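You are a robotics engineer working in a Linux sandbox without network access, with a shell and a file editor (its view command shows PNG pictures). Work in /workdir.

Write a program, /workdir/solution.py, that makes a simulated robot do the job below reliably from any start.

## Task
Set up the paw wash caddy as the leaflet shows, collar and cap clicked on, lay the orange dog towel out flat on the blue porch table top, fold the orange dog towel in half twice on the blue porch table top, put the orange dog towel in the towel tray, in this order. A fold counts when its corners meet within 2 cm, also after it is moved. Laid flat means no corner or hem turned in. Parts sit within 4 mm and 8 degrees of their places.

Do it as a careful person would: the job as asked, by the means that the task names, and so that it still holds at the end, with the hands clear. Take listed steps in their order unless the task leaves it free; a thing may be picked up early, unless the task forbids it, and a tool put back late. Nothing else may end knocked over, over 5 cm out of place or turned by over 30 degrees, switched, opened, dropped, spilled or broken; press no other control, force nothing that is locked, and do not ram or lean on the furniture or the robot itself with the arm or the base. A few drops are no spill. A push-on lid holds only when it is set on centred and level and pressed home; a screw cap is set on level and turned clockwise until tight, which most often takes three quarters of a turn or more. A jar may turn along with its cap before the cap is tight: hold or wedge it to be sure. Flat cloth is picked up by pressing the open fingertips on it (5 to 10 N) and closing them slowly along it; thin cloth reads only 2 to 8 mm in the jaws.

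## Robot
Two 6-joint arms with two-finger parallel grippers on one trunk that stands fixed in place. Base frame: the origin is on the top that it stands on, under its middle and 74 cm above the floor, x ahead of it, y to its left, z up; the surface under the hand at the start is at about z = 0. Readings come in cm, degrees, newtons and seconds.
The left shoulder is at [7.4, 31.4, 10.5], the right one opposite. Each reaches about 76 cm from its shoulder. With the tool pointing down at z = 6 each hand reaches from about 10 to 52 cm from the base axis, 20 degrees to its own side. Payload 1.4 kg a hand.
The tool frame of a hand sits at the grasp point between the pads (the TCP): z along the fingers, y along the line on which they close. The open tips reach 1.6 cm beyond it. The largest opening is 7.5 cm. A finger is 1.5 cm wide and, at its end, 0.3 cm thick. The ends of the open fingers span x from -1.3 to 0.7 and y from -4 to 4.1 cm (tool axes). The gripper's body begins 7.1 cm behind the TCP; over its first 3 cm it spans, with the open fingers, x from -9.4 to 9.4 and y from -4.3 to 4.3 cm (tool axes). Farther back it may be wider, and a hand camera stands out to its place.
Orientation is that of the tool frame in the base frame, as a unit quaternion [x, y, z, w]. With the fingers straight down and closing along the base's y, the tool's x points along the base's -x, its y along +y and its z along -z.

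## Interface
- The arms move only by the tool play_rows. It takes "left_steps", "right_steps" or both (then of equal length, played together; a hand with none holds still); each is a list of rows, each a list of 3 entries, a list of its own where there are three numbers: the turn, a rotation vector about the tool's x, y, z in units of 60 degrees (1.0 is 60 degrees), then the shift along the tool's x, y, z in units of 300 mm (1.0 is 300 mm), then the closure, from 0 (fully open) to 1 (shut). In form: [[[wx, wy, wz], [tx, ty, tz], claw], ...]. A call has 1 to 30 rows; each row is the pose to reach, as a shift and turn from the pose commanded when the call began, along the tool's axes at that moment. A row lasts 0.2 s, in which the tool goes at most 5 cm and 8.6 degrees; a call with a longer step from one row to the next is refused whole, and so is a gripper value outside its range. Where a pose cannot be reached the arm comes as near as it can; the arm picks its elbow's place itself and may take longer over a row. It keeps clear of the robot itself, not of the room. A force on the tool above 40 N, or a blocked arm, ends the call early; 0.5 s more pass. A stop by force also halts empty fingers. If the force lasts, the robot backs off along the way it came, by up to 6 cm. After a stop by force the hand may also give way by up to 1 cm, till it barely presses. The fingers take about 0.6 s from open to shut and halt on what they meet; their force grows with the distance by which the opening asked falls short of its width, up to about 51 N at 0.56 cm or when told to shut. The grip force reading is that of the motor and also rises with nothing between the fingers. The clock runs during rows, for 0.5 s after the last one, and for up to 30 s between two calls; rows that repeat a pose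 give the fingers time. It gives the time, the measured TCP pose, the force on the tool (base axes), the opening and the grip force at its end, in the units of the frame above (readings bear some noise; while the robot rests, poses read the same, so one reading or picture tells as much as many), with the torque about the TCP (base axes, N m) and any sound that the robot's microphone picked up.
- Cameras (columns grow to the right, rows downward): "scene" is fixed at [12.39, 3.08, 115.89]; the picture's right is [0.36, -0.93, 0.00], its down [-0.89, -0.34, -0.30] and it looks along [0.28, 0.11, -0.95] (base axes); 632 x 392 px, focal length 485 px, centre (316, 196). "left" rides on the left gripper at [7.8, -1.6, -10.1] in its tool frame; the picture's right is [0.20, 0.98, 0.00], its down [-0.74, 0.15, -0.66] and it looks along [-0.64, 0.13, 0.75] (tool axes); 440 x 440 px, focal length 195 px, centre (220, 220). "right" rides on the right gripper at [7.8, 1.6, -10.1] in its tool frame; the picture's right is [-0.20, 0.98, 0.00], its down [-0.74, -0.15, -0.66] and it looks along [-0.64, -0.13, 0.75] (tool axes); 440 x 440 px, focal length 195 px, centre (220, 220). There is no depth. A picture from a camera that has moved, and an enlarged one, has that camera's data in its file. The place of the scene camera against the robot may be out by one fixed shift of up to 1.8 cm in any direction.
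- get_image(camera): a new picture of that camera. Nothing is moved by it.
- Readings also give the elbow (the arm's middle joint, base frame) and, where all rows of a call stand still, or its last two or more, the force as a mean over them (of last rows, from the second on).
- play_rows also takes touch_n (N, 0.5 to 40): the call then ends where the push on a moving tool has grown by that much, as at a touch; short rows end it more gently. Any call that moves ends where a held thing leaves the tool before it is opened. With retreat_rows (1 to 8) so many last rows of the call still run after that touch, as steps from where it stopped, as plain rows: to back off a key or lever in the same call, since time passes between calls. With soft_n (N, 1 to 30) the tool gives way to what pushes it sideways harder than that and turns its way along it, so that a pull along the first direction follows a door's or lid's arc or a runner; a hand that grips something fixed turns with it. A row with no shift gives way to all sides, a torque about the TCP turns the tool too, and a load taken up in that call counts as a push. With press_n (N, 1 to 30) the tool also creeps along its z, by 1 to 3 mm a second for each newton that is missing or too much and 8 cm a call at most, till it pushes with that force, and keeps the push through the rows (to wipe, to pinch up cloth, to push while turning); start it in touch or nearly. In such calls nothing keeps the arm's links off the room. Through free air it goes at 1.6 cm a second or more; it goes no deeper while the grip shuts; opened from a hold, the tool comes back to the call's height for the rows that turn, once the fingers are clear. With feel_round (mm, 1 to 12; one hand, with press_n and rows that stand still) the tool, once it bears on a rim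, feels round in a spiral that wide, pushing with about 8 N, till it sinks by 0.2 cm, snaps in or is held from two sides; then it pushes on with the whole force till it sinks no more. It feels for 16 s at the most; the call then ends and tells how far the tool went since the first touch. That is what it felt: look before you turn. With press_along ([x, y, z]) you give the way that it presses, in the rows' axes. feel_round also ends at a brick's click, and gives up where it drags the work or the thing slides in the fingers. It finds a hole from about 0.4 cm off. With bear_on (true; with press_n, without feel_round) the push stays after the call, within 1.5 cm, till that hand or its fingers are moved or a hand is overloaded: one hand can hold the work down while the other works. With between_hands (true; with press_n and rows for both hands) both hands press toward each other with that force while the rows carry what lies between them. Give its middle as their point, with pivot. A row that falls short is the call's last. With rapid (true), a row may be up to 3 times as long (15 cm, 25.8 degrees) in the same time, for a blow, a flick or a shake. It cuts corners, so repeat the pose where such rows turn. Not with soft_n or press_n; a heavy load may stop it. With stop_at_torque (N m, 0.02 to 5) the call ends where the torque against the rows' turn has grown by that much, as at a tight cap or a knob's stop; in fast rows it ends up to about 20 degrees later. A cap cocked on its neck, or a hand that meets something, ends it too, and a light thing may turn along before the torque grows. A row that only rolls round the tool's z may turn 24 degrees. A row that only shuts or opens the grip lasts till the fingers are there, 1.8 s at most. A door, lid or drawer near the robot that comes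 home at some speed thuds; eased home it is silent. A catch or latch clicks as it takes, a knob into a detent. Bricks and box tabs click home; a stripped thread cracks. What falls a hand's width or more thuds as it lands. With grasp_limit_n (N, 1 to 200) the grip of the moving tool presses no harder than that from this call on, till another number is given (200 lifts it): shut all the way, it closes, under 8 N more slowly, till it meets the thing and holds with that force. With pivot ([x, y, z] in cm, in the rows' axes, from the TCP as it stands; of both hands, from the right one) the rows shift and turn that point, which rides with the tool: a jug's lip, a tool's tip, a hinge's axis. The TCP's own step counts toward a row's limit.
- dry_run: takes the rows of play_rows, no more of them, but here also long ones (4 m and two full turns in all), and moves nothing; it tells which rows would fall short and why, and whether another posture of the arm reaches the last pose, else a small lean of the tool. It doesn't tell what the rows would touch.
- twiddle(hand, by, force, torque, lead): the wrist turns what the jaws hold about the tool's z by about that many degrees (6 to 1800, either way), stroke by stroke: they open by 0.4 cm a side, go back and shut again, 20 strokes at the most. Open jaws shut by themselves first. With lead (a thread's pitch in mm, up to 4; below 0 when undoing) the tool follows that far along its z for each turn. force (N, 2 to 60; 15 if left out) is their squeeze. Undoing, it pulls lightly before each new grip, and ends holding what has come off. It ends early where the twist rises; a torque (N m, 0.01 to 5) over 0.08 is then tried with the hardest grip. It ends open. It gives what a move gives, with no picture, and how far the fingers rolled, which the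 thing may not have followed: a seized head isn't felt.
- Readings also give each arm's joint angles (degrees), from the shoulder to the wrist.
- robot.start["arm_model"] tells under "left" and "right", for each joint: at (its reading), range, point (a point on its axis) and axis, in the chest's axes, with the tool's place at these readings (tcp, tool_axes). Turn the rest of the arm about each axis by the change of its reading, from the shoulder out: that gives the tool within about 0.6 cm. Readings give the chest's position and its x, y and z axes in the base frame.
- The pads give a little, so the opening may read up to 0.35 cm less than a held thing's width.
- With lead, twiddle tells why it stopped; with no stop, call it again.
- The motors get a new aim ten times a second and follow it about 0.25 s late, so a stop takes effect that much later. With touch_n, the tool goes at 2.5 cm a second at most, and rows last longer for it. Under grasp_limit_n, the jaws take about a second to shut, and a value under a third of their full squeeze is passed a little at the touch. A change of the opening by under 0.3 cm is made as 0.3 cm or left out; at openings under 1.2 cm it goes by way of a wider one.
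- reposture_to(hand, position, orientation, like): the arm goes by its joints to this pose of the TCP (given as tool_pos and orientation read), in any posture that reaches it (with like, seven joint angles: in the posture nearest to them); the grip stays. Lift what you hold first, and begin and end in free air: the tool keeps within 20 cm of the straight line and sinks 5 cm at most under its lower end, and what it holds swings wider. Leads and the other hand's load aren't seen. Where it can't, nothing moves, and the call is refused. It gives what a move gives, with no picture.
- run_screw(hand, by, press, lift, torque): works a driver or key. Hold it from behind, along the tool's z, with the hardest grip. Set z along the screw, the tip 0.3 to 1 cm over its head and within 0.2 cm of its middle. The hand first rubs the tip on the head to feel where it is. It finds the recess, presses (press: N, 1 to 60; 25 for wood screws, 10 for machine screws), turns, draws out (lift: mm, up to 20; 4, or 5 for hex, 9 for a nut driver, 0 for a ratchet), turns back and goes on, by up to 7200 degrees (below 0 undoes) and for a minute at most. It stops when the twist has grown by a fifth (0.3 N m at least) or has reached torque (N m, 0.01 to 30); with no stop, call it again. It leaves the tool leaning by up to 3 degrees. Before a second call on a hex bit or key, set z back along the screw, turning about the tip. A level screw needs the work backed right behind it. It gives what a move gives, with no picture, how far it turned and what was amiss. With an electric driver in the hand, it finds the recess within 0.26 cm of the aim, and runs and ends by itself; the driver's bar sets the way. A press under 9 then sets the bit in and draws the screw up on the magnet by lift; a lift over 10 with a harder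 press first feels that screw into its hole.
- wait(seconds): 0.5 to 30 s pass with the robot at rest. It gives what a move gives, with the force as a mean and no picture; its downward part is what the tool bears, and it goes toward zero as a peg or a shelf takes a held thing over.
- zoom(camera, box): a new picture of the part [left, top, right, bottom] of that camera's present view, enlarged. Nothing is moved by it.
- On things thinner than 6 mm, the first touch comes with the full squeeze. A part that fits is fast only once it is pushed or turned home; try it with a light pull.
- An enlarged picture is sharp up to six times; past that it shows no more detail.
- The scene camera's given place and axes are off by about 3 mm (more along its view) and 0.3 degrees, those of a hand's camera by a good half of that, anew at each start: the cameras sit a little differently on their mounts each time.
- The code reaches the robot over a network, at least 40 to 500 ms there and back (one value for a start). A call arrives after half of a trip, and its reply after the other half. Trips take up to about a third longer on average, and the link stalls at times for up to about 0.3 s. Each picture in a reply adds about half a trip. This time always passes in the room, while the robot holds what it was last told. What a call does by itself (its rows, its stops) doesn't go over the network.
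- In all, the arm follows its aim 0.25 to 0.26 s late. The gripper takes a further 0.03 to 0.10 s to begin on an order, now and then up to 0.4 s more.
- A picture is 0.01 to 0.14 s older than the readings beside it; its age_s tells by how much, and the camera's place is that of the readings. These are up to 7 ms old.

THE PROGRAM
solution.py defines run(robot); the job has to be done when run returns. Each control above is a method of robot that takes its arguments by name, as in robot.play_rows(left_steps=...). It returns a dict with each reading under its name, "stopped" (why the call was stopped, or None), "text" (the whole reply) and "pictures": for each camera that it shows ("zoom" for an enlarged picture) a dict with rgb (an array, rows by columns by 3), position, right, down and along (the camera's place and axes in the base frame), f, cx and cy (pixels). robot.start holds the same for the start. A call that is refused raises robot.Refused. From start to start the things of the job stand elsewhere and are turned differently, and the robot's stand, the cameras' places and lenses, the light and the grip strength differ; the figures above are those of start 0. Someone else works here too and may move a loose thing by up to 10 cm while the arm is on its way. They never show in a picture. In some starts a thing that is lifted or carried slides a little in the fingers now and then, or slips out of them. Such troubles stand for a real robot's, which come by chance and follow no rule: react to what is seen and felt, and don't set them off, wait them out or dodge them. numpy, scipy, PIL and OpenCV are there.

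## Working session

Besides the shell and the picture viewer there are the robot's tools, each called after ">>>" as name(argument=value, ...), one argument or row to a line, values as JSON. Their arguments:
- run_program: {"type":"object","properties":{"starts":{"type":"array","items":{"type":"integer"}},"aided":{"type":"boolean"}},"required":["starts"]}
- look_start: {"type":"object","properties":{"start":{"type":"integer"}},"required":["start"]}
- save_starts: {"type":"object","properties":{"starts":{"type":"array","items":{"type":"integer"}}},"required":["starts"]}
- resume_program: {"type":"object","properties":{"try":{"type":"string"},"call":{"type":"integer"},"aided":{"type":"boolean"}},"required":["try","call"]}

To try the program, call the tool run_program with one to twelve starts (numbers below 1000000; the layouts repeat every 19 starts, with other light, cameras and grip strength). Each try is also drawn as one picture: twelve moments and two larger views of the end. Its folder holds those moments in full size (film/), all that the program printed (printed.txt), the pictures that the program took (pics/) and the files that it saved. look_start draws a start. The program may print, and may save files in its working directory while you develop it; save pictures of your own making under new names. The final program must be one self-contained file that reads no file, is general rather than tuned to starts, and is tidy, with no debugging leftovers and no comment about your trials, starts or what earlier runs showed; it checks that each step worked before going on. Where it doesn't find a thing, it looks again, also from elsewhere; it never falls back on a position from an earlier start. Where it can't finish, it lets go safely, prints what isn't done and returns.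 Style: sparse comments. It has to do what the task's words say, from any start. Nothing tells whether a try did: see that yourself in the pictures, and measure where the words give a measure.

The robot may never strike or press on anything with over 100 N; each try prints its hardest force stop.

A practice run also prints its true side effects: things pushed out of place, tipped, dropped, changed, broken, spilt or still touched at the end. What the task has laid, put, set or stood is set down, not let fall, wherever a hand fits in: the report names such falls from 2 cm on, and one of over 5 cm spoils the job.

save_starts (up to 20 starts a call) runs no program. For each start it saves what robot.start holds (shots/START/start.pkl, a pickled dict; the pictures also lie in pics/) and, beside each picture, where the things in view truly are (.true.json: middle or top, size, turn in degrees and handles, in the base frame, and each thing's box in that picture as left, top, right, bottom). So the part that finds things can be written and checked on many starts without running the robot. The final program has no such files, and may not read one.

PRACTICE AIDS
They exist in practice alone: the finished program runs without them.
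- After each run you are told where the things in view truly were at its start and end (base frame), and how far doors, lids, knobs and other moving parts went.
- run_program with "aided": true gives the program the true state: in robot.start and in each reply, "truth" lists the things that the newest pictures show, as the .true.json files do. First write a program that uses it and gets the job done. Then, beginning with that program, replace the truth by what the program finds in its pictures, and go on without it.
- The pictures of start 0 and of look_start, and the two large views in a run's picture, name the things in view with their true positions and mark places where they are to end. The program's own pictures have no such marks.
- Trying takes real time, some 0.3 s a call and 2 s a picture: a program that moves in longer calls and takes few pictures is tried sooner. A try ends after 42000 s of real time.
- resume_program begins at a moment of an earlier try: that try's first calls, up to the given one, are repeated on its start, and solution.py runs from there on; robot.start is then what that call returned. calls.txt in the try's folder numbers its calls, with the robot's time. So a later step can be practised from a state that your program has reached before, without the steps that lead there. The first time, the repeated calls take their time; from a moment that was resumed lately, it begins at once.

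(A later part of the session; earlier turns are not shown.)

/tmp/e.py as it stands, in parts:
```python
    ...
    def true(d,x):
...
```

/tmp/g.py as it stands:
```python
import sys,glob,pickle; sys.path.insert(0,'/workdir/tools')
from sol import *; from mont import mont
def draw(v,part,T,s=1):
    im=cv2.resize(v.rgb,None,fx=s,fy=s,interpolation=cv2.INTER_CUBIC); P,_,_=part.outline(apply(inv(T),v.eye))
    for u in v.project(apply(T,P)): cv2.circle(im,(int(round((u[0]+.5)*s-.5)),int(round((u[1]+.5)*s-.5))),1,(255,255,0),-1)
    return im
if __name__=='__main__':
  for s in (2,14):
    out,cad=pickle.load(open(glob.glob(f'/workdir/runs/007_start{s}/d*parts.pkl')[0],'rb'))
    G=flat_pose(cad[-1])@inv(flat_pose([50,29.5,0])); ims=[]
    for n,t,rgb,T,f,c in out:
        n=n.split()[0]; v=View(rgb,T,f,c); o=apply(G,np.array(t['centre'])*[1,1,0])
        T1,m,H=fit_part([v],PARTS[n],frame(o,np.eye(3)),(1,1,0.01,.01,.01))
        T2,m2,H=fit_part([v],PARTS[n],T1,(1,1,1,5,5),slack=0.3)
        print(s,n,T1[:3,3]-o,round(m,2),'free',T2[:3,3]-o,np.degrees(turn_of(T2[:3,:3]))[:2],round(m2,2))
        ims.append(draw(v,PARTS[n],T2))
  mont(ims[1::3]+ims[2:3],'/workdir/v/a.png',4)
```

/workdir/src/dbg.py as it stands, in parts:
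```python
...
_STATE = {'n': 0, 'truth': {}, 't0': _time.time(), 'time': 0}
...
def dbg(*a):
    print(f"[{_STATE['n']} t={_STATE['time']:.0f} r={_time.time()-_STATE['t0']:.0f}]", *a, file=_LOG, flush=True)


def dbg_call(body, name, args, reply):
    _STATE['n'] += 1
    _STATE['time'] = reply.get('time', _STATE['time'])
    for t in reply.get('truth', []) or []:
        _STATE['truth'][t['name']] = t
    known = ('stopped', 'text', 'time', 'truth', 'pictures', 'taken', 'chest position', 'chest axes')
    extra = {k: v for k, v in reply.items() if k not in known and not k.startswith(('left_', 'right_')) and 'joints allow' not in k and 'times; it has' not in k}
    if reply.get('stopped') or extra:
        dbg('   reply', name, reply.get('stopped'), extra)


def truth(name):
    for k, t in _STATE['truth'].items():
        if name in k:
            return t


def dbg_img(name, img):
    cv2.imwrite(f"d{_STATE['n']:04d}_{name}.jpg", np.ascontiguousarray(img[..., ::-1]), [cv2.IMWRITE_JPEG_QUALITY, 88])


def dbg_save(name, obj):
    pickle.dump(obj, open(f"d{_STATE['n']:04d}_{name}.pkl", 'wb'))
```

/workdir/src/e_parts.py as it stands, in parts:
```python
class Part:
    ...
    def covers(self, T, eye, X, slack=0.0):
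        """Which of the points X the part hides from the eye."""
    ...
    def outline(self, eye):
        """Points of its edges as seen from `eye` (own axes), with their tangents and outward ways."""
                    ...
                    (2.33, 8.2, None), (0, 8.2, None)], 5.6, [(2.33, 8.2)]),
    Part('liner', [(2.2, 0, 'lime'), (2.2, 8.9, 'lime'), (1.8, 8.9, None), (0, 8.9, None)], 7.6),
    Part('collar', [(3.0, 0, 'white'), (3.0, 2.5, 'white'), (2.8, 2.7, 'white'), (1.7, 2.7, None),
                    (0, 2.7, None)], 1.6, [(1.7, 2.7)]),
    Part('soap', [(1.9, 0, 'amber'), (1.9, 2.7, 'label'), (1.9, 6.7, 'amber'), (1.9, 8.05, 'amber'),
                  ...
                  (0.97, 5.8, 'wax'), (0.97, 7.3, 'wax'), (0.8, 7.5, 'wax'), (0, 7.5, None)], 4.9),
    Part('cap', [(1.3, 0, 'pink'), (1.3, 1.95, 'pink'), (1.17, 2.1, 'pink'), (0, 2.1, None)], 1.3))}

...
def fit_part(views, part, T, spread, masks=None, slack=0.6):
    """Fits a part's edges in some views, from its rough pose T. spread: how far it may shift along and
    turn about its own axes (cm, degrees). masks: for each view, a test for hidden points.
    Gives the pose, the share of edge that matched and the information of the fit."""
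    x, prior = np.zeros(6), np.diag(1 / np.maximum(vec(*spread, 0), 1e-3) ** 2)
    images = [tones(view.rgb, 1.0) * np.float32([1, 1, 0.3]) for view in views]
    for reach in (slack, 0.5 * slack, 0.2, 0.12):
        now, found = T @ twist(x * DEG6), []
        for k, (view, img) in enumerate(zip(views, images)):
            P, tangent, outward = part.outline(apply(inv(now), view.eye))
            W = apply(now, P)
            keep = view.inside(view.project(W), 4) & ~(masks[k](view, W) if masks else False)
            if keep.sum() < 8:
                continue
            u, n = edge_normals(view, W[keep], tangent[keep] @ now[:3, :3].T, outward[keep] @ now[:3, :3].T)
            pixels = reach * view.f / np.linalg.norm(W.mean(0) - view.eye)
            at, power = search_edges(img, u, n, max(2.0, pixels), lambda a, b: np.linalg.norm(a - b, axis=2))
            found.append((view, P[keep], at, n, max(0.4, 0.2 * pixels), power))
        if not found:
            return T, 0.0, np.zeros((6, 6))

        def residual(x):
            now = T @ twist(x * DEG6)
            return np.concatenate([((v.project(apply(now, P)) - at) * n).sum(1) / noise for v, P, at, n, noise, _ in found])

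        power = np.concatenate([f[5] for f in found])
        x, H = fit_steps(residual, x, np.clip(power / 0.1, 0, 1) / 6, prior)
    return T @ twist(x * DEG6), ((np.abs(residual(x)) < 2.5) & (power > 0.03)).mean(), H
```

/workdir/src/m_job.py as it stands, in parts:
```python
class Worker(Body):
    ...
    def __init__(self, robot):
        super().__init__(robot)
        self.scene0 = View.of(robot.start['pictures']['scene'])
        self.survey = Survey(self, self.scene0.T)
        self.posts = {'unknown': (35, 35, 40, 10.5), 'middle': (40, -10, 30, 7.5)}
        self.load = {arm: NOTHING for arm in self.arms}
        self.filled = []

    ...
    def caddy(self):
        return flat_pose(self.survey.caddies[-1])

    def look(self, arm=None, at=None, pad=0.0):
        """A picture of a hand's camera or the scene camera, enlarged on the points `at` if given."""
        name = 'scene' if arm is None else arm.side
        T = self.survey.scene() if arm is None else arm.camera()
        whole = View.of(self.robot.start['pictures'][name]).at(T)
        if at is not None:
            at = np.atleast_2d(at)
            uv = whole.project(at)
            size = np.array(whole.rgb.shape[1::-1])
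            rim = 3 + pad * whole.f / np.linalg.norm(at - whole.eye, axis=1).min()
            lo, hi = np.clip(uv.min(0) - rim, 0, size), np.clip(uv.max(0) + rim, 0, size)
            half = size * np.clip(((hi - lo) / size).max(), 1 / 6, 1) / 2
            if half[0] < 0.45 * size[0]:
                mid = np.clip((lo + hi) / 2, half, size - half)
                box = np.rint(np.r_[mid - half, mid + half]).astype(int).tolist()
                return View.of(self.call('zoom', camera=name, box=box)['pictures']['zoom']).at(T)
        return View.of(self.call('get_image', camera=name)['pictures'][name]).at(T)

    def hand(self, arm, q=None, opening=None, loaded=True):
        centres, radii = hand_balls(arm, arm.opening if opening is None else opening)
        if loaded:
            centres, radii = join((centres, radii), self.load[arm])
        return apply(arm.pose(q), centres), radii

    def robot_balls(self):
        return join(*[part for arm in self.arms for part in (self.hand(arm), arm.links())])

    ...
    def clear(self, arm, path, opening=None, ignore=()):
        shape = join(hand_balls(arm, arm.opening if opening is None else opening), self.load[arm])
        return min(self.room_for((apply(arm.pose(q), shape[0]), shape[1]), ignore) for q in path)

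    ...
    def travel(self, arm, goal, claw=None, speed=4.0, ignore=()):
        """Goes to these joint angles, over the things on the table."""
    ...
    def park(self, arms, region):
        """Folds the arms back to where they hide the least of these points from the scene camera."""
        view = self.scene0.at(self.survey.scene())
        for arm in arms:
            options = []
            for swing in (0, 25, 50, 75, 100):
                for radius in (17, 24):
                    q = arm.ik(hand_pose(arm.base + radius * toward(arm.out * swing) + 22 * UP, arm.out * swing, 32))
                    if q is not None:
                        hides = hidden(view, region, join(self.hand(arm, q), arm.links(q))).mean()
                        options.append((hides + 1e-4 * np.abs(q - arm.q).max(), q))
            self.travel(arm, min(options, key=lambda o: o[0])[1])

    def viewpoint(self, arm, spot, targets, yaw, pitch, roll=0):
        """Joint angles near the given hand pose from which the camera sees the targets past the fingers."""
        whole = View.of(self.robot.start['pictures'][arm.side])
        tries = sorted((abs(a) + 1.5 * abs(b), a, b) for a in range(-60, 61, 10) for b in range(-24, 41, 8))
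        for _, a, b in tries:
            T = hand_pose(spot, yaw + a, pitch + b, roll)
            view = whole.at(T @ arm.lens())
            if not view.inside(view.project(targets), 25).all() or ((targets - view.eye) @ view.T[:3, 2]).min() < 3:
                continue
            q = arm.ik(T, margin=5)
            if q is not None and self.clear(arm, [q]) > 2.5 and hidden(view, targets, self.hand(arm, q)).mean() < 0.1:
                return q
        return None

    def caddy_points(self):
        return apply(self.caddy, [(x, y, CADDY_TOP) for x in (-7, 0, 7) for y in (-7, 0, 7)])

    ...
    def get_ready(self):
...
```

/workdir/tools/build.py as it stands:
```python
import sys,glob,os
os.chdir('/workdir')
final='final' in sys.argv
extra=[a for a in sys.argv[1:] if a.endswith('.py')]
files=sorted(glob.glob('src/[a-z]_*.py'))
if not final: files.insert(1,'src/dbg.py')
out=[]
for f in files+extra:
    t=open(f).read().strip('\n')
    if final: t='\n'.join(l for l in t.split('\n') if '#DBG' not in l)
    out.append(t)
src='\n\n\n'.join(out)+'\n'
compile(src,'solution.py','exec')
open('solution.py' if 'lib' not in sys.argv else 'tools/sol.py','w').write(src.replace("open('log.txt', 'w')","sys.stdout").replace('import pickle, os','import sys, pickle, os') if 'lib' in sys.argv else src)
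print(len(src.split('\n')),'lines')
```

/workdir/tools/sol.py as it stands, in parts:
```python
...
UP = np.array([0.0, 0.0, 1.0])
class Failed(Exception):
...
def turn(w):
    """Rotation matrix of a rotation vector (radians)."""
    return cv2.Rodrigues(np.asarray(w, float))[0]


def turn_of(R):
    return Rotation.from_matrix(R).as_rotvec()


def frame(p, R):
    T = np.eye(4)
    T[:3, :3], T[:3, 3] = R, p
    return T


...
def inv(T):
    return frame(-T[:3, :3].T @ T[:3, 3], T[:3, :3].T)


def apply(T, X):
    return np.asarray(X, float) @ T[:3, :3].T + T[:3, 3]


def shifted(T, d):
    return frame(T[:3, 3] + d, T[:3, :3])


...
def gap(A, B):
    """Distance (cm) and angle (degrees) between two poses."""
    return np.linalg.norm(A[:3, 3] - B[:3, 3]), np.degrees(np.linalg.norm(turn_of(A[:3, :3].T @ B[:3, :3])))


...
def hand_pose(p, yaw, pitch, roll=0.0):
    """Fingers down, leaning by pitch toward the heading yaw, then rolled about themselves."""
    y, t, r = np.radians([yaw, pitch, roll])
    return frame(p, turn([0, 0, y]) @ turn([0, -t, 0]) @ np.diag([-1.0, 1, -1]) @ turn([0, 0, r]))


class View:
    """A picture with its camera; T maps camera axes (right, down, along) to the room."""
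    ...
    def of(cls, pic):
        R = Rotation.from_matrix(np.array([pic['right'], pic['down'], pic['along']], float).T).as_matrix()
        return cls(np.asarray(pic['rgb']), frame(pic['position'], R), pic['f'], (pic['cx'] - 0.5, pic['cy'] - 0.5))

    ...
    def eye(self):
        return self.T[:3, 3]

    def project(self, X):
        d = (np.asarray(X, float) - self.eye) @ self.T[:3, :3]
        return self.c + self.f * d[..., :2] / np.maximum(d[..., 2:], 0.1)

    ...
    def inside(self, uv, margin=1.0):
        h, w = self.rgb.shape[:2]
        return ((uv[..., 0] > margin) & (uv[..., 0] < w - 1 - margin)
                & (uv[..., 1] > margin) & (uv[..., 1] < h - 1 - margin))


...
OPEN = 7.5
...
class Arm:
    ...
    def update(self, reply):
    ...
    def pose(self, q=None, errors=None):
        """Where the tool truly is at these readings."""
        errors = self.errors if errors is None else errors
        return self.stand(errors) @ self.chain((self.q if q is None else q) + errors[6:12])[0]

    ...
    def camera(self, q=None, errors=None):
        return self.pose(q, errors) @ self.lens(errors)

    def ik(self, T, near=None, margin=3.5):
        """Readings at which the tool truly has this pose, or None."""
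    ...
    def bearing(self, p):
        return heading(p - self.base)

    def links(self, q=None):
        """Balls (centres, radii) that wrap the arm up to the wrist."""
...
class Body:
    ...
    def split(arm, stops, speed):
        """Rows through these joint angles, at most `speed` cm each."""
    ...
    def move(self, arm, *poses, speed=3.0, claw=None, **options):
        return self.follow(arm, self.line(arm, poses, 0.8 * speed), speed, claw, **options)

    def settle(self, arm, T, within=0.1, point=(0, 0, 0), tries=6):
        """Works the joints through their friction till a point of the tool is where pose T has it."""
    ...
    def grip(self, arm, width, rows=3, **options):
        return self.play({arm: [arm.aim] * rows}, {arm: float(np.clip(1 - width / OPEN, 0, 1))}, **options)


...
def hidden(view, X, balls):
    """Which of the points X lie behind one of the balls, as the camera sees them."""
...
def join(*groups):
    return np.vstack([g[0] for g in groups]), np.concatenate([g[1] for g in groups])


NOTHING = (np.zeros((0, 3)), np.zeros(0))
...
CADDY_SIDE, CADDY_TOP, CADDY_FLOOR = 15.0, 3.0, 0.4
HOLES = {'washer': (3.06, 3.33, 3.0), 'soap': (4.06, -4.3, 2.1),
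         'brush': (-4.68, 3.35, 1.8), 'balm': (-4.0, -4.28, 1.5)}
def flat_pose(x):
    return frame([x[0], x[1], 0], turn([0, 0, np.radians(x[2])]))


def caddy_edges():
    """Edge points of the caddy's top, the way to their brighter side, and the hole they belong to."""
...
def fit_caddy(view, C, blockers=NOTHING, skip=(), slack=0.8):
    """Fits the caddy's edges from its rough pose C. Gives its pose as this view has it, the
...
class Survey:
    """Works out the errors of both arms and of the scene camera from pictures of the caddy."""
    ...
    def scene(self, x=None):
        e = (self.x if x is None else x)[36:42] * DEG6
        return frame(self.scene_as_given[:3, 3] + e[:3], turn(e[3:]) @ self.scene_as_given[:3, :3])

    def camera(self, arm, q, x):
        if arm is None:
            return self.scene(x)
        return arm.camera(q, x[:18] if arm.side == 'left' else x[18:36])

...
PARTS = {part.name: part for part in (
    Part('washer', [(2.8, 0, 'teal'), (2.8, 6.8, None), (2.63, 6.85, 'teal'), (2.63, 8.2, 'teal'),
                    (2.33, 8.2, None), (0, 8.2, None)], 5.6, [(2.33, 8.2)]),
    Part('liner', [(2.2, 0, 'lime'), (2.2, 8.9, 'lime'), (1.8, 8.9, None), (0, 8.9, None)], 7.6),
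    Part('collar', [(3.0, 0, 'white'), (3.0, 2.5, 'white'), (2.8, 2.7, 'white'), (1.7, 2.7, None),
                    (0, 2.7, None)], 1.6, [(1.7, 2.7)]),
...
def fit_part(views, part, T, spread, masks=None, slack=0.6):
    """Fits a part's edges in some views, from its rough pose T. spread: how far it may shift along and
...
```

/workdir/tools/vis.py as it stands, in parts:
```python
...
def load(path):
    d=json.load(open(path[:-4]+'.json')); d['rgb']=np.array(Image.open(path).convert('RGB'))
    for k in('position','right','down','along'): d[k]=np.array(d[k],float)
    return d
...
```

```bash
cd /workdir && cat > /tmp/g2.py <<'E'
import sys,glob,pickle; sys.path.insert(0,'/workdir/tools'); sys.path.insert(0,'/tmp')
from sol import *; import sol; from mont import mont
from g import draw
out,cad=pickle.load(open(glob.glob(f'/workdir/runs/007_start2/d*parts.pkl')[0],'rb'))
G=flat_pose(cad[-1])@inv(flat_pose([50,29.5,0]))
n,t,rgb,T,f,c=out[1]
n=n.split()[0]; v=View(rgb,T,f,c); o=apply(G,np.array(t['centre'])*[1,1,0])
old=sol.fit_steps
def fs(res,x,w,prior,steps=3):
    r=res(x); print('r',np.round(r[::12],2),'w',np.round(w[::12],2))
    x,H=old(res,x,w,prior,steps); print('x',x*100,np.diag(H)); return x,H
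sol.fit_steps=fs
T1,m,H=fit_part([v],PARTS[n],frame(o+[.2,0,0],np.eye(3)),(1,1,1,5,5))
print(T1[:3,3]-o, rgb.shape,f,c)
E
python3 /tmp/g2.py
```

```text
r [1.02 1.02 1.02 1.02 1.02 1.02 1.02 1.02 1.02 1.02 1.02 1.02 1.02 1.02] w [0.17 0.17 0.17 0.17 0.17 0.17 0.17 0.17 0.17 0.17 0.17 0.17 0.17 0.17]
x [  3.08 -10.31   1.45   1.7    0.51   0.  ] [ 188.38 2112.49   41.61    0.09    0.01    0.  ]
r [0.91 0.91 0.91 0.91 0.91 0.91 0.91 0.91 0.91 0.91 0.91 0.91 0.91 0.91] w [0.17 0.17 0.17 0.17 0.17 0.17 0.17 0.17 0.17 0.17 0.17 0.17 0.17 0.17]
x [  3.04 -15.43   1.11   1.34   0.27   0.  ] [ 329.75 8512.48   44.14    0.1     0.      0.  ]
r [-0.17 -0.17 -0.17 -0.17 -0.17 -0.17 -0.17 -0.17 -0.17 -0.17 -0.17 -0.17 -0.17 -0.17] w [0.17 0.17 0.17 0.17 0.17 0.17 0.17 0.17 0.17 0.17 0.17 0.17 0.17 0.17]
x [  2.95 -14.8    1.09   1.31   0.26  -0.  ] [  759.91 19156.51   103.13     0.24     0.01     0.  ]
r [0.01 0.01 0.01 0.01 0.01 0.01 0.01 0.01 0.01 0.01 0.01 0.01 0.01 0.01] w [0.17 0.17 0.17 0.17 0.17 0.17 0.17 0.17 0.17 0.17 0.17 0.17 0.17 0.17]
x [  2.95 -14.83   1.09   1.31   0.26   0.  ] [ 2104.93 53211.42   285.04     0.66     0.03     0.  ]
[ 0.23 -0.15  0.01] (440, 440, 3) 682.4 [188.1 610.6]
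```

```bash
cd /workdir && python3 - <<'E'
p='src/e_parts.py'; s=open(p).read()
s=s.replace("""            keep = view.inside(view.project(W), 4) & ~(masks[k](view, W) if masks else False)
""","""            keep = view.inside(view.project(W), 4)
            if masks:
                keep &= ~masks[k](view, W)
""")
open(p,'w').write(s)
E
python3 tools/build.py lib && python3 /tmp/g.py
```

```text
909 lines
2 washer [-0.07 -0.1  -0.  ] 0.96 free [-0.04 -0.09 -0.07] [0.53 0.27] 0.94
2 washer [-0.09 -0.17 -0.  ] 0.95 free [-0.07 -0.16 -0.08] [0.11 0.35] 0.94
2 washer [-0.14  0.12 -0.  ] 0.81 free [-0.2   0.18 -0.07] [0.68 0.8 ] 0.83
2 soap [0.28 0.01 0.  ] 0.5 free [0.17 0.03 0.33] [ 0.91 -3.05] 0.63
2 soap [-0.02 -0.03  0.  ] 0.58 free [-0.2  -0.2   0.44] [ 1.2  -1.15] 0.86
2 soap [-0.11  0.16  0.  ] 0.58 free [-0.24  0.11  0.55] [ 0.07 -1.  ] 0.88
2 balm [-0.08 -0.21  0.  ] 0.86 free [-0.14 -0.18  0.07] [-0.01 -0.33] 0.86
2 balm [-0.03 -0.21  0.  ] 0.82 free [-0.21 -0.24  0.28] [ 0.28 -0.61] 0.93
2 balm [-0.05  0.02  0.  ] 0.85 free [-0.16  0.05  0.44] [-0.45 -0.67] 0.94
2 brush [-0.05 -0.01 -0.  ] 0.94 free [ 0.32 -0.08 -0.44] [0.38 1.48] 0.96
2 brush [ 0.03 -0.21 -0.  ] 0.95 free [ 0.19 -0.15 -0.27] [-0.3   0.74] 0.92
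2 brush [ 0.01 -0.   -0.  ] 0.87 free [ 0.09  0.01 -0.2 ] [-0.27  0.19] 0.88
2 liner [-0.1   0.14 -0.  ] 0.52 free [ 0.04  0.21 -0.26] [0.44 2.12] 0.78
2 liner [-0.05 -0.03 -0.  ] 0.77 free [-0.03  0.03  0.11] [ 1.74 -1.2 ] 0.98
2 liner [-0.11  0.05  0.  ] 1.0 free [-0.12  0.04  0.06] [-0.04 -0.19] 1.0
2 collar [0.05 0.22 0.01] 0.96 free [-0.15  0.13  0.21] [-0.11  0.13] 1.0
2 collar [ 0.07 -0.02  0.01] 0.99 free [-0.01 -0.13  0.18] [-0.27  0.07] 1.0
2 cap [-0.03  0.37 -0.  ] 1.0 free [-0.01  0.39 -0.03] [-0.03  0.09] 1.0
2 cap [ 0.04  0.18 -0.  ] 1.0 free [ 0.05  0.21 -0.03] [ 0.38 -0.51] 1.0
2 cap [-0.15  0.35 -0.  ] 0.98 free [-0.15  0.36 -0.  ] [ 0.33 -0.19] 0.98
14 washer [-0.06 -0.29 -0.01] 0.86 free [ 0.06 -0.36 -0.14] [-0.18 -0.02] 0.9
14 washer [-0.15 -0.19 -0.01] 0.81 free [-0.05 -0.18 -0.19] [0.04 0.18] 0.94
14 washer [ 0.04 -0.05 -0.  ] 0.83 free [ 0.08 -0.08 -0.02] [-0.21 -0.24] 0.92
14 soap [-0.06 -0.11 -0.  ] 0.72 free [-0.26  0.01  0.37] [-0.52 -3.03] 0.87
14 soap [ 0.02 -0.17  0.  ] 0.57 free [-0.24 -0.23  0.51] [ 0.41 -2.6 ] 0.87
14 soap [-0.29  0.03  0.  ] 0.67 free [-0.36  0.09  0.46] [-0.55 -0.84] 0.96
14 balm [ 0.03  0.15 -0.  ] 0.95 free [0.03 0.16 0.01] [ 0.21 -0.19] 0.94
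14 balm [-0.01  0.02 -0.  ] 0.84 free [-0.05 -0.03  0.13] [ 0.58 -0.62] 0.9
14 balm [-0.01  0.09  0.  ] 0.88 free [-0.1   0.07  0.43] [ 0.11 -1.08] 0.87
14 brush [ 0.09  0.17 -0.  ] 0.89 free [ 0.35  0.34 -0.36] [-0.57  0.67] 0.91
14 brush [-0.04  0.1  -0.  ] 0.92 free [ 0.04  0.27 -0.31] [-0.87  0.44] 0.9
14 brush [-0.04  0.25 -0.  ] 0.79 free [ 0.01  0.27 -0.04] [ 0.57 -1.06] 0.83
14 liner [ 0.25 -0.17 -0.  ] 0.9 free [ 0.3  -0.18  0.03] [-0.2  -1.46] 0.9
14 liner [-0.06 -0.1  -0.  ] 0.74 free [ 0.03 -0.04 -0.1 ] [ 0.5  -0.77] 0.83
14 liner [-0.09  0.07 -0.  ] 0.86 free [-0.02  0.05  0.09] [-0.17 -0.92] 1.0
14 collar [-0.37  0.13 -0.  ] 1.0 free [-0.36  0.15 -0.03] [-0.02  0.46] 1.0
14 collar [0.04 0.05 0.  ] 1.0 free [0.01 0.   0.07] [-0.17  0.26] 1.0
14 collar [0.17 0.37 0.  ] 1.0 free [0.16 0.36 0.12] [ 0.24 -0.45] 1.0
14 cap [-0.45 -0.19 -0.  ] 0.83 free [-0.23 -0.24 -0.22] [ 0.07 -0.13] 0.85
14 cap [-0.42 -0.09 -0.  ] 0.98 free [-0.27 -0.03 -0.23] [ 0.34 -0.28] 0.98
14 cap [-0.05  0.02 -0.  ] 0.91 free [-0.01  0.   -0.14] [-0.06  0.03] 0.91
```

View /workdir/v/a.png

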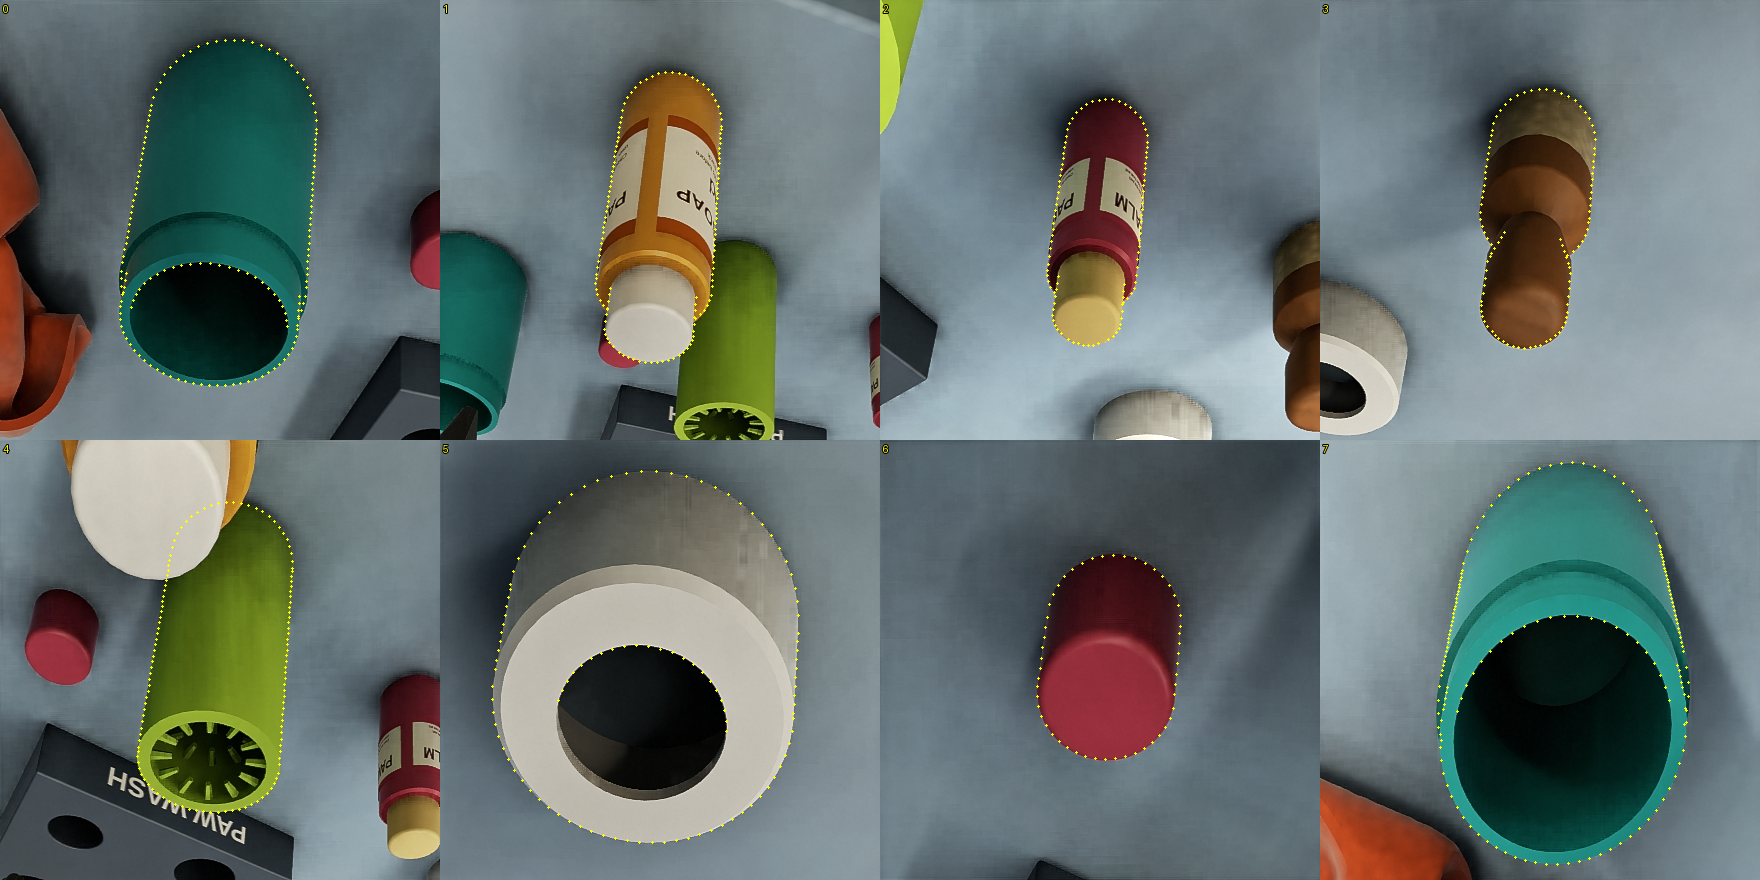

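```bash
cd /workdir && python3 -c "
import json
for t in json.load(open('shots/2/pics/000_scene.true.json')): print(t)
" | cut -c1-700; ls runs/007_start2; head -5 runs/007_start2/calls.txt; tail -3 runs/007_start2/calls.txt; tail -5 runs/007_start2/log.txt; cat /tmp/exp.py
```

```text
time_s
things
calls.txt
d0082_parts.pkl
film
film.png
log.txt
pics
printed.txt
solution.py
1 0.9 s reposture_to
2 1.8 s reposture_to
3 5.3 s play_rows
4 8.0 s play_rows
5 8.2 s get_image
80 134.3 s zoom
81 136.5 s play_rows
82 136.7 s zoom
[72 t=124 r=98] travel left [43.98 42.15 17.  ] height None room 4.9 2.0
[74 t=126 r=100] travel left [50.81 42.24 18.  ] height None room 5.0 2.0
[76 t=129 r=102] travel left [32.77 51.96 17.  ] height None room 4.9 2.0
[78 t=132 r=104] travel left [39.09 54.56 18.  ] height None room 5.3 2.0
[80 t=134 r=106] travel left [43.33 59.29 18.  ] height None room 5.7 2.0
def run(robot):
    w=Worker(robot); w.get_ready()
    dbg(w.left.errors,w.right.errors,w.survey.x[36:],w.survey.caddies)
    dbg([round(float(np.linalg.norm(w.survey.misfit(np.r_[w.survey.x,np.ravel(w.survey.caddies)],s))),1) for s in w.survey.sightings])
    A=w.left; out=[]
    for n in ['washer','soap','balm stick','brush','liner','collar','cap']:
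        t=truth(n); c=np.array(t['centre']); b=A.bearing(c)
        for back,h,pit,dy in [(10,17,25,0),(4,18,30,30),(-3,18,25,-20)]:
            q=w.viewpoint(A,c*[1,1,0]-back*toward(b+dy)+h*UP,np.array([c*[1,1,0],c*[1,1,2]]),b+dy,pit)
            if q is None: continue
            w.travel(A,q); v=w.look(A,np.array([c*[1,1,0],c*[1,1,2]]),3.5); out.append((n,t,v.rgb,v.T,v.f,v.c))
    dbg_save('parts',(out,w.survey.caddies))
```

View /workdir/start0/pics/000_scene.png

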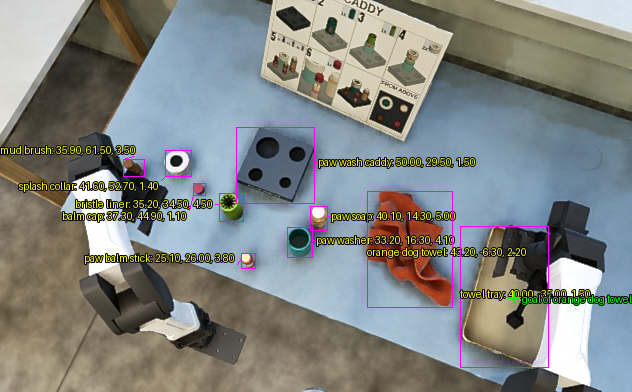

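```bash
cd /workdir && python3 - <<'E'
p='src/m_job.py'; s=open(p).read()
s=s.replace("""        self.scene0 = View.of(robot.start['pictures']['scene'])
        self.survey = Survey(self, self.scene0.T)
""","""        self.cameras = {name: View.of(pic) for name, pic in robot.start['pictures'].items()}
        self.survey = Survey(self, self.cameras['scene'].T)
""")
s=s.replace("whole = View.of(self.robot.start['pictures'][name]).at(T)","whole = self.cameras[name].at(T)")
s=s.replace("view = self.scene0.at(self.survey.scene())","view = self.cameras['scene'].at(self.survey.scene())")
s=s.replace("whole = View.of(self.robot.start['pictures'][arm.side])","whole = self.cameras[arm.side]")
open(p,'w').write(s)
p='src/dbg.py'; s=open(p).read()
s=s.replace("""    for t in reply.get('truth', []) or []:
        _STATE['truth'][t['name']] = t
""","""    for t in reply.get('truth', []) or []:
        _STATE['truth'][t['name']] = t
    _STATE['reply'] = reply
    if 'left_moment' in reply:
        _STATE.setdefault('trace', []).append((_STATE['n'], name, [(a.aim.copy(), a.q.copy(), a.force.copy(), np.array(reply[a.side + '_moment']), a.opening) for a in body.arms]))
""")
s+='''

def dbg_keep(w, name):
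    robot, w.robot = w.robot, None
    pickle.dump((w, _STATE['n'], _STATE['truth']), open(f"ck_{name}_{_STATE['n']}.pkl", 'wb'))
    w.robot = robot


def dbg_resume(robot, path):
    class U(pickle.Unpickler):
        def find_class(self, module, name):
            return globals()[name] if name in globals() and isinstance(globals()[name], type) and not module.startswith(('numpy', 'scipy')) else super().find_class(module, name)
    w, _STATE['n'], _STATE['truth'] = U(open(path, 'rb')).load()
    w.robot = robot
    return w


def dbg_part(name, view, items):
    im = np.ascontiguousarray(view.rgb).copy()
    for part, T in items:
        P = caddy_edges()[0] if part is None else part.outline(apply(inv(T), view.eye))[0]
        for u in view.project(apply(T, P)):
            cv2.circle(im, (int(round(u[0] * 4)), int(round(u[1] * 4))), 3, (255, 255, 0), -1, cv2.LINE_AA, 2)
    dbg_img(name, im)


def tilt(T):
    return np.degrees(turn_of(T[:3, :3]))[:2] if abs(T[2, 2]) < 0 else np.degrees(np.arcsin(T[:2, 2]))
'''
open(p,'w').write(s)
E
cat > src/n_fit.py <<'E'
SEATS = {'washer': (None, CADDY_FLOOR, CADDY_TOP), 'liner': ('washer', 0.3, 8.2), 'collar': ('washer', 6.85, 9.2),
         'soap': (None, CADDY_FLOOR, CADDY_TOP), 'brush': (None, CADDY_FLOOR, CADDY_TOP),
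         'balm': (None, CADDY_FLOOR, CADDY_TOP), 'cap': ('balm', 5.8, 7.5)}


def upright(p):
    return frame(p, np.eye(3))


class Fitter(Worker):
    """Puts the caddy's parts together with the left hand."""

    def __init__(self, robot):
        super().__init__(robot)
        self.places = {}
        self.held = None

    def note(self, name, T):
        part = PARTS[name]
        self.places[name] = T
        self.posts[name] = (T[0, 3], T[1, 3], part.radius, T[2, 3] + part.height)

    def forget(self, name):
        self.places.pop(name, None)
        self.posts.pop(name, None)

    def mask(self, *but):
        """A test for points hidden by the robot or by parts other than these."""
        balls = join(*[b for arm in self.arms for b in (self.hand(arm, loaded=False), arm.links())])
        others = {name: T for name, T in self.places.items() if name not in but}
        if self.held and self.held[0] not in but:
            others[self.held[0]] = self.left.pose() @ self.held[1]

        def test(view, X):
            out = hidden(view, X, balls)
            for name, T in others.items():
                if np.linalg.norm(T[:2, 3] - X[:, :2].mean(0)) < 25:
                    out |= PARTS[name].covers(T, view.eye, X, 0.2)
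            if self.survey.caddies:
                way = view.eye - X
                at = apply(inv(self.caddy), X + way * ((CADDY_TOP - X[:, 2]) / way[:, 2])[:, None])
                out |= (X[:, 2] < CADDY_TOP + 0.1) & (np.abs(at[:, :2]).max(1) < CADDY_SIDE / 2 + 0.3)
            return out
        return test

    def ends(self, name, T):
        return apply(T, [(0, 0, 0), (0, 0, PARTS[name].height)])

    def seat(self, name):
        """The pose in which a part is to end, and the height of the rim that it passes."""
        base, depth, rim = SEATS[name]
        if base is None:
            return upright(apply(self.caddy, HOLES[name][:2] + (depth,))), rim
        T = self.places[base]
        return upright(apply(T, (0, 0, depth))), T[2, 3] + rim

    def span(self, name):
        return min(OPEN, 2 * PARTS[name].radius + 1.6)

    def grasps(self, name, foot, pitch, lift, ignore):
        """Ways for the hand to hold a part that stands at `foot`, best first: (rating, yaw)."""
        arm, part, out = self.left, PARTS[name], []
        for swing in range(-90, 91, 10):
            yaw = arm.bearing(foot) + swing
            T = hand_pose(foot + part.grip * UP, yaw, pitch)
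            q = arm.ik(T, margin=6)
            high = None if q is None else arm.ik(shifted(T, lift * UP), q, margin=5)
            if high is not None:
                room = self.clear(arm, [q, (q + high) / 2, high], self.span(name), ignore)
                out.append((min(room, 1.5) - 3 * max(0, 0.5 - room) - 0.006 * abs(swing), yaw))
        return sorted(out, reverse=True)

    def plan(self, name):
        """The pitch of the hand and its headings for taking a part and for setting it in."""
        goal, rim = self.seat(name)
        options = []
        for pitch in (20, 25, 30, 35, 15, 40):
            take = self.grasps(name, self.places[name][:3, 3], pitch, 5, [name])
            put = self.grasps(name, goal[:3, 3], pitch, rim - goal[2, 3] + 2.5, [name, SEATS[name][0], 'liner' * (name == 'collar')])
            if take and put:
                options.append((take[0][0] + put[0][0] - 0.02 * abs(pitch - 22), pitch, take[0][1], put[0][1]))
        if not options:
            raise Failed(f'the {name} is out of reach')
        dbg('plan', name, np.array(max(options)))  #DBG
        return max(options)[1:]

    def sight_part(self, name, slack=0.6):
        """Looks at a standing part with the left hand's camera. Gives its pose, or None."""
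        part, T = PARTS[name], self.places[name]
        view = self.look(self.left, self.ends(name, T), part.radius + 1)
        T, matched, _ = fit_part([view], part, T, (1, 1, 0.05, 0.01, 0.01), [self.mask(name)], slack)
        dbg('see', name, T[:3, 3] - self.places[name][:3, 3], round(matched, 2))  #DBG
        dbg_part('see_' + name, view, [(part, T)])  #DBG
        return T if matched > 0.45 else None

    def sight_held(self, view=None):
        """Fits the held part anew. Gives the share of its edge that matched."""
        arm, (name, grip) = self.left, self.held
        T = arm.pose() @ grip
        view = view or self.look(arm, self.ends(name, T), PARTS[name].radius + 1)
        T, matched, _ = fit_part([view], PARTS[name], T, (0.5, 0.5, 0.5, 4, 4), [self.mask(name)], 0.5)
        D = inv(arm.pose() @ grip) @ T  #DBG
        dbg('held', name, D[:3, 3], tilt(D), round(matched, 2))  #DBG
        dbg_part('held_' + name, view, [(PARTS[name], T)])  #DBG
        return matched

    def take(self, name, pitch, yaw):
        arm, part = self.left, PARTS[name]

        def grasp():
            return hand_pose(self.places[name][:3, 3] * [1, 1, 0] + part.grip * UP, yaw, pitch)

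        above = part.height - part.grip + 3
        self.travel(arm, arm.ik(shifted(grasp(), above * UP), margin=2), 1 - self.span(name) / OPEN)
        self.note(name, self.sight_part(name, 1.0))
        self.move(arm, shifted(grasp(), above * UP), grasp(), speed=1.5)
        dbg('down', arm.pose()[:3, 3] - grasp()[:3, 3], gap(arm.pose(), grasp()))  #DBG
        self.note(name, self.sight_part(name))
        self.settle(arm, grasp(), 0.15)
        dbg('settled', arm.pose()[:3, 3] - grasp()[:3, 3], gap(arm.pose(), grasp()))  #DBG
        self.grip(arm, 0, 2, grasp_limit_n=20)
        dbg('grip', arm.opening, part.width, _STATE['reply']['left_gripper_force'])  #DBG
        T = self.sight_part(name)
        self.forget(name)
        self.held = (name, inv(arm.pose()) @ T)
        self.load[arm] = part.balls(self.held[1])
        dbg('in hand', apply(self.held[1], part.grip * UP))  #DBG
        self.sight_held()
        self.move(arm, shifted(arm.pose(), 3 * UP), speed=1.5)
        self.sight_held()

    def put(self, name, pitch, yaw):
        arm, part, base = self.left, PARTS[name], SEATS[name][0]
        goal, rim = self.seat(name)

        def tool(height):
            R = hand_pose(UP, yaw, pitch)[:3, :3]
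            axis = R @ self.held[1][:3, 2]
            R = turn(np.cross(axis, UP)) @ R
            return frame(goal[:3, 3] * [1, 1, 0] + height * UP - R @ self.held[1][:3, 3], R)

        self.travel(arm, arm.ik(tool(rim + 2), margin=2))
        for height in (rim + 2, rim + 0.4, rim + 0.4, rim + 0.4):
            if height < rim + 1:
                self.settle(arm, tool(height), 0.06, self.held[1][:3, 3])
            now = arm.pose() @ self.held[1]
            dbg('hover', now[:3, 3] - goal[:3, 3], tilt(now))  #DBG
            self.sight_held()
            if base is None:
                view = self.look(arm, self.caddy_points(), 1)
                C, _, matched = fit_caddy(view, self.caddy, join(self.robot_balls(), *[PARTS[n].balls(T) for n, T in self.places.items()]), self.filled)
                goal = upright(apply(C, HOLES[name][:2] + (CADDY_TOP,)) + (CADDY_FLOOR - CADDY_TOP) * UP)
                dbg('caddy', goal[:3, 3] - self.seat(name)[0][:3, 3], tilt(C), round(matched, 2))  #DBG
                dbg_part('caddy', view, [(None, C)])  #DBG
            else:
                self.note(base, self.sight_part(base))
                goal, rim = self.seat(name)
            if height < rim + 1 and np.linalg.norm(now[:2, 3] - goal[:2, 3]) < 0.1:
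                break
        for height in (rim - 0.6, goal[2, 3]):
            self.move(arm, tool(height), speed=0.8)
            now = arm.pose() @ self.held[1]
            dbg('in', now[:3, 3] - goal[:3, 3], tilt(now), arm.force, arm.aim - arm.q)  #DBG
        self.sight_held()
        return goal

    def release(self, name, goal):
        arm = self.left
        self.grip(arm, self.span(name), 3)
        self.held, self.load[arm] = None, NOTHING
        self.note(name, goal)
        self.filled.append(name)
        self.move(arm, shifted(arm.pose(), (PARTS[name].height - PARTS[name].grip + 3) * UP), speed=1.5)
        self.sight_part(name)
E
sed -i 's/(0, 8.9, None)\], 7.6)/(0, 8.9, None)], 8.8)/; s/(0, 2.7, None)\], 1.6,/(0, 2.7, None)], 2.05,/; s/(0, 2.1, None)\], 1.3)/(0, 2.1, None)], 2.0)/' src/e_parts.py
cat > /tmp/exp.py <<'E'
def true_parts(w):
    G=w.caddy@inv(upright(np.array(truth('caddy')['centre'])*[1,1,0]))
    w.posts={}
    for n,k in [('washer',)*2,('soap',)*2,('balm','balm stick'),('brush',)*2,('liner',)*2,('collar',)*2,('cap',)*2]:
        w.note(n,upright(apply(G,np.array(truth(k)['centre'])*[1,1,0])))
    for i,p in enumerate(apply(w.caddy,[(x,y,0) for x in(-5,0,5) for y in (-5,0,5)])): w.posts[f'caddy{i}']=(p[0],p[1],3.5,3)
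    c=truth('dog towel')['centre']; w.posts['towel']=(c[0],c[1],14,6)

def run(robot):
    w=Fitter(robot); w.get_ready()
    true_parts(w)
    dbg_keep(w,'ready')
    try:
      for n in ['washer','liner']:
        pitch,a,b=w.plan(n); w.take(n,pitch,a); g=w.put(n,pitch,b); w.release(n,g); dbg_keep(w,n)
    finally:
      dbg_save('trace',_STATE['trace'])
E
python3 tools/build.py /tmp/exp.py
```

```text
1135 lines
```

>>> run_program(
  starts=[2],
  aided=true,
)

```text
start 2: the program crashed; ended at 77 s after 42 calls; force stops 0; side effects: none; picture: runs/008_start2/film.png
truly, at the start (base frame, cm): paw washer middle [25.9, 12.1, 4.1], turned 2.0 degrees; paw soap middle [31.5, 32.7, 5.0], turned 131.0 degrees; paw balm stick middle [37.3, 16.5, 3.8], turned 30.0 degrees; mud brush middle [45.9, 17.1, 3.5], turned 145.0 degrees; bristle liner middle [24.3, 31.6, 4.5], turned 85.0 degrees; splash collar middle [53.5, 45.2, 1.4], turned 125.0 degrees; balm cap middle [40.5, 58.3, 1.1], turned -74.0 degrees; orange dog towel middle [39.3, -4.0, 2.3], its own corners [[42.2, -6.6, 0.4], [51.3, -1.4, 0.3], [44.8, -5.9, 2.0], [25.8, -17.2, 1.2]], 27% lying open; blue porch table top top [57.5, 0.0, 0.0], turned -180.0 degrees; tray top [40.0, -35.0, 0.4], turned -90.0 degrees; towel tray middle [40.0, -35.0, 1.5], turned -90.0 degrees; paw wash caddy middle [50.0, 29.5, 1.5], turned -90.0 degrees
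truly, at the end (base frame, cm): paw washer middle [25.9, 12.1, 4.1], turned 2.0 degrees; paw soap middle [31.5, 32.7, 5.0], turned 131.0 degrees; paw balm stick middle [37.3, 16.5, 3.8], turned 30.0 degrees; mud brush middle [45.9, 17.1, 3.5], turned 145.0 degrees; bristle liner middle [24.3, 31.6, 4.5], turned 85.0 degrees; splash collar middle [53.5, 45.2, 1.4], turned 125.0 degrees; balm cap middle [40.5, 58.3, 1.1], turned -74.0 degrees; orange dog towel middle [39.3, -4.0, 2.3], its own corners [[42.2, -6.6, 0.4], [51.3, -1.4, 0.3], [44.8, -5.9, 2.0], [25.8, -17.2, 1.2]], 27% lying open; blue porch table top top [57.5, 0.0, 0.0], turned -180.0 degrees; tray top [40.0, -35.0, 0.4], turned -90.0 degrees; towel tray middle [40.0, -35.0, 1.5], turned -90.0 degrees
Traceback (most recent call last):
  File "solution.py", line 1129, in run
    dbg_keep(w,'ready')
    ~~~~~~~~^^^^^^^^^^^
  File "solution.py", line 168, in dbg_keep
    pickle.dump((w, _STATE['n'], _STATE['truth']), open(f"ck_{name}_{_STATE['n']}.pkl", 'wb'))
    ~~~~~~~~~~~^^^^^^^^^^^^^^^^^^^^^^^^^^^^^^^^^^^^^^^^^^^^^^^^^^^^^^^^^^^^^^^^^^^^^^^^^^^^^^^
_pickle.PicklingError: Can't pickle <class '<run_path>.Fitter'>: import of module '<run_path>' failed
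```

```bash
cd /workdir && python3 - <<'E'
p='src/dbg.py'; s=open(p).read()
a=s.index('def dbg_keep'); b=s.index('def dbg_part')
s=s[:a]+'''def _register():
    import sys, types
    m = types.ModuleType('<run_path>')
    m.__dict__.update({k: v for k, v in globals().items() if isinstance(v, type)})
    sys.modules['<run_path>'] = m


def dbg_keep(w, name):
    _register()
    robot, w.robot = w.robot, None
    pickle.dump((w, _STATE['n'], _STATE['truth']), open(f"ck_{name}_{_STATE['n']}.pkl", 'wb'))
    w.robot = robot


def dbg_resume(robot, path, cls=None):
    _register()
    w, _STATE['n'], _STATE['truth'] = pickle.load(open('/workdir/runs/' + path, 'rb'))
    w.robot = robot
    if cls:
        w.__class__ = cls
    return w


'''+s[b:]
open(p,'w').write(s)
E
python3 tools/build.py /tmp/exp.py
```

```text
1143 lines
```

>>> run_program(
  starts=[2],
  aided=true,
)

```text
start 2: the program ran to its end; ended at 178 s after 132 calls; force stops 0; side effects: none; picture: runs/009_start2/film.png
truly, at the start (base frame, cm): paw washer middle [25.9, 12.1, 4.1], turned 2.0 degrees; paw soap middle [31.5, 32.7, 5.0], turned 131.0 degrees; paw balm stick middle [37.3, 16.5, 3.8], turned 30.0 degrees; mud brush middle [45.9, 17.1, 3.5], turned 145.0 degrees; bristle liner middle [24.3, 31.6, 4.5], turned 85.0 degrees; splash collar middle [53.5, 45.2, 1.4], turned 125.0 degrees; balm cap middle [40.5, 58.3, 1.1], turned -74.0 degrees; orange dog towel middle [39.3, -4.0, 2.3], its own corners [[42.2, -6.6, 0.4], [51.3, -1.4, 0.3], [44.8, -5.9, 2.0], [25.8, -17.2, 1.2]], 27% lying open; blue porch table top top [57.5, 0.0, 0.0], turned -180.0 degrees; tray top [40.0, -35.0, 0.4], turned -90.0 degrees; towel tray middle [40.0, -35.0, 1.5], turned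 -90.0 degrees; paw wash caddy middle [50.0, 29.5, 1.5], turned -90.0 degrees
truly, at the end (base frame, cm): paw washer middle [52.8, 32.7, 4.6], turned 36.0 degrees; paw soap middle [31.5, 32.7, 5.0], turned 131.0 degrees; paw balm stick middle [37.3, 16.5, 3.8], turned 30.0 degrees; mud brush middle [45.9, 17.1, 3.5], turned 145.0 degrees; bristle liner middle [54.7, 32.9, 11.7], turned 82.0 degrees; splash collar middle [53.5, 45.2, 1.4], turned 125.0 degrees; balm cap middle [40.5, 58.3, 1.1], turned -74.0 degrees; orange dog towel middle [39.3, -4.0, 2.3], its own corners [[42.2, -6.6, 0.4], [51.3, -1.4, 0.3], [44.8, -5.9, 2.0], [25.8, -17.2, 1.2]], 27% lying open; blue porch table top top [57.5, 0.0, 0.0], turned -180.0 degrees; tray top [40.0, -35.0, 0.4], turned -90.0 degrees; paw wash caddy middle [49.9, 29.5, 1.5], turned -90.0 degrees; towel tray middle [40.0, -35.0, 1.5], turned -90.0 degrees; leaflet middle [81.0, 24.6, 13.3], turned -97.0 degrees
```

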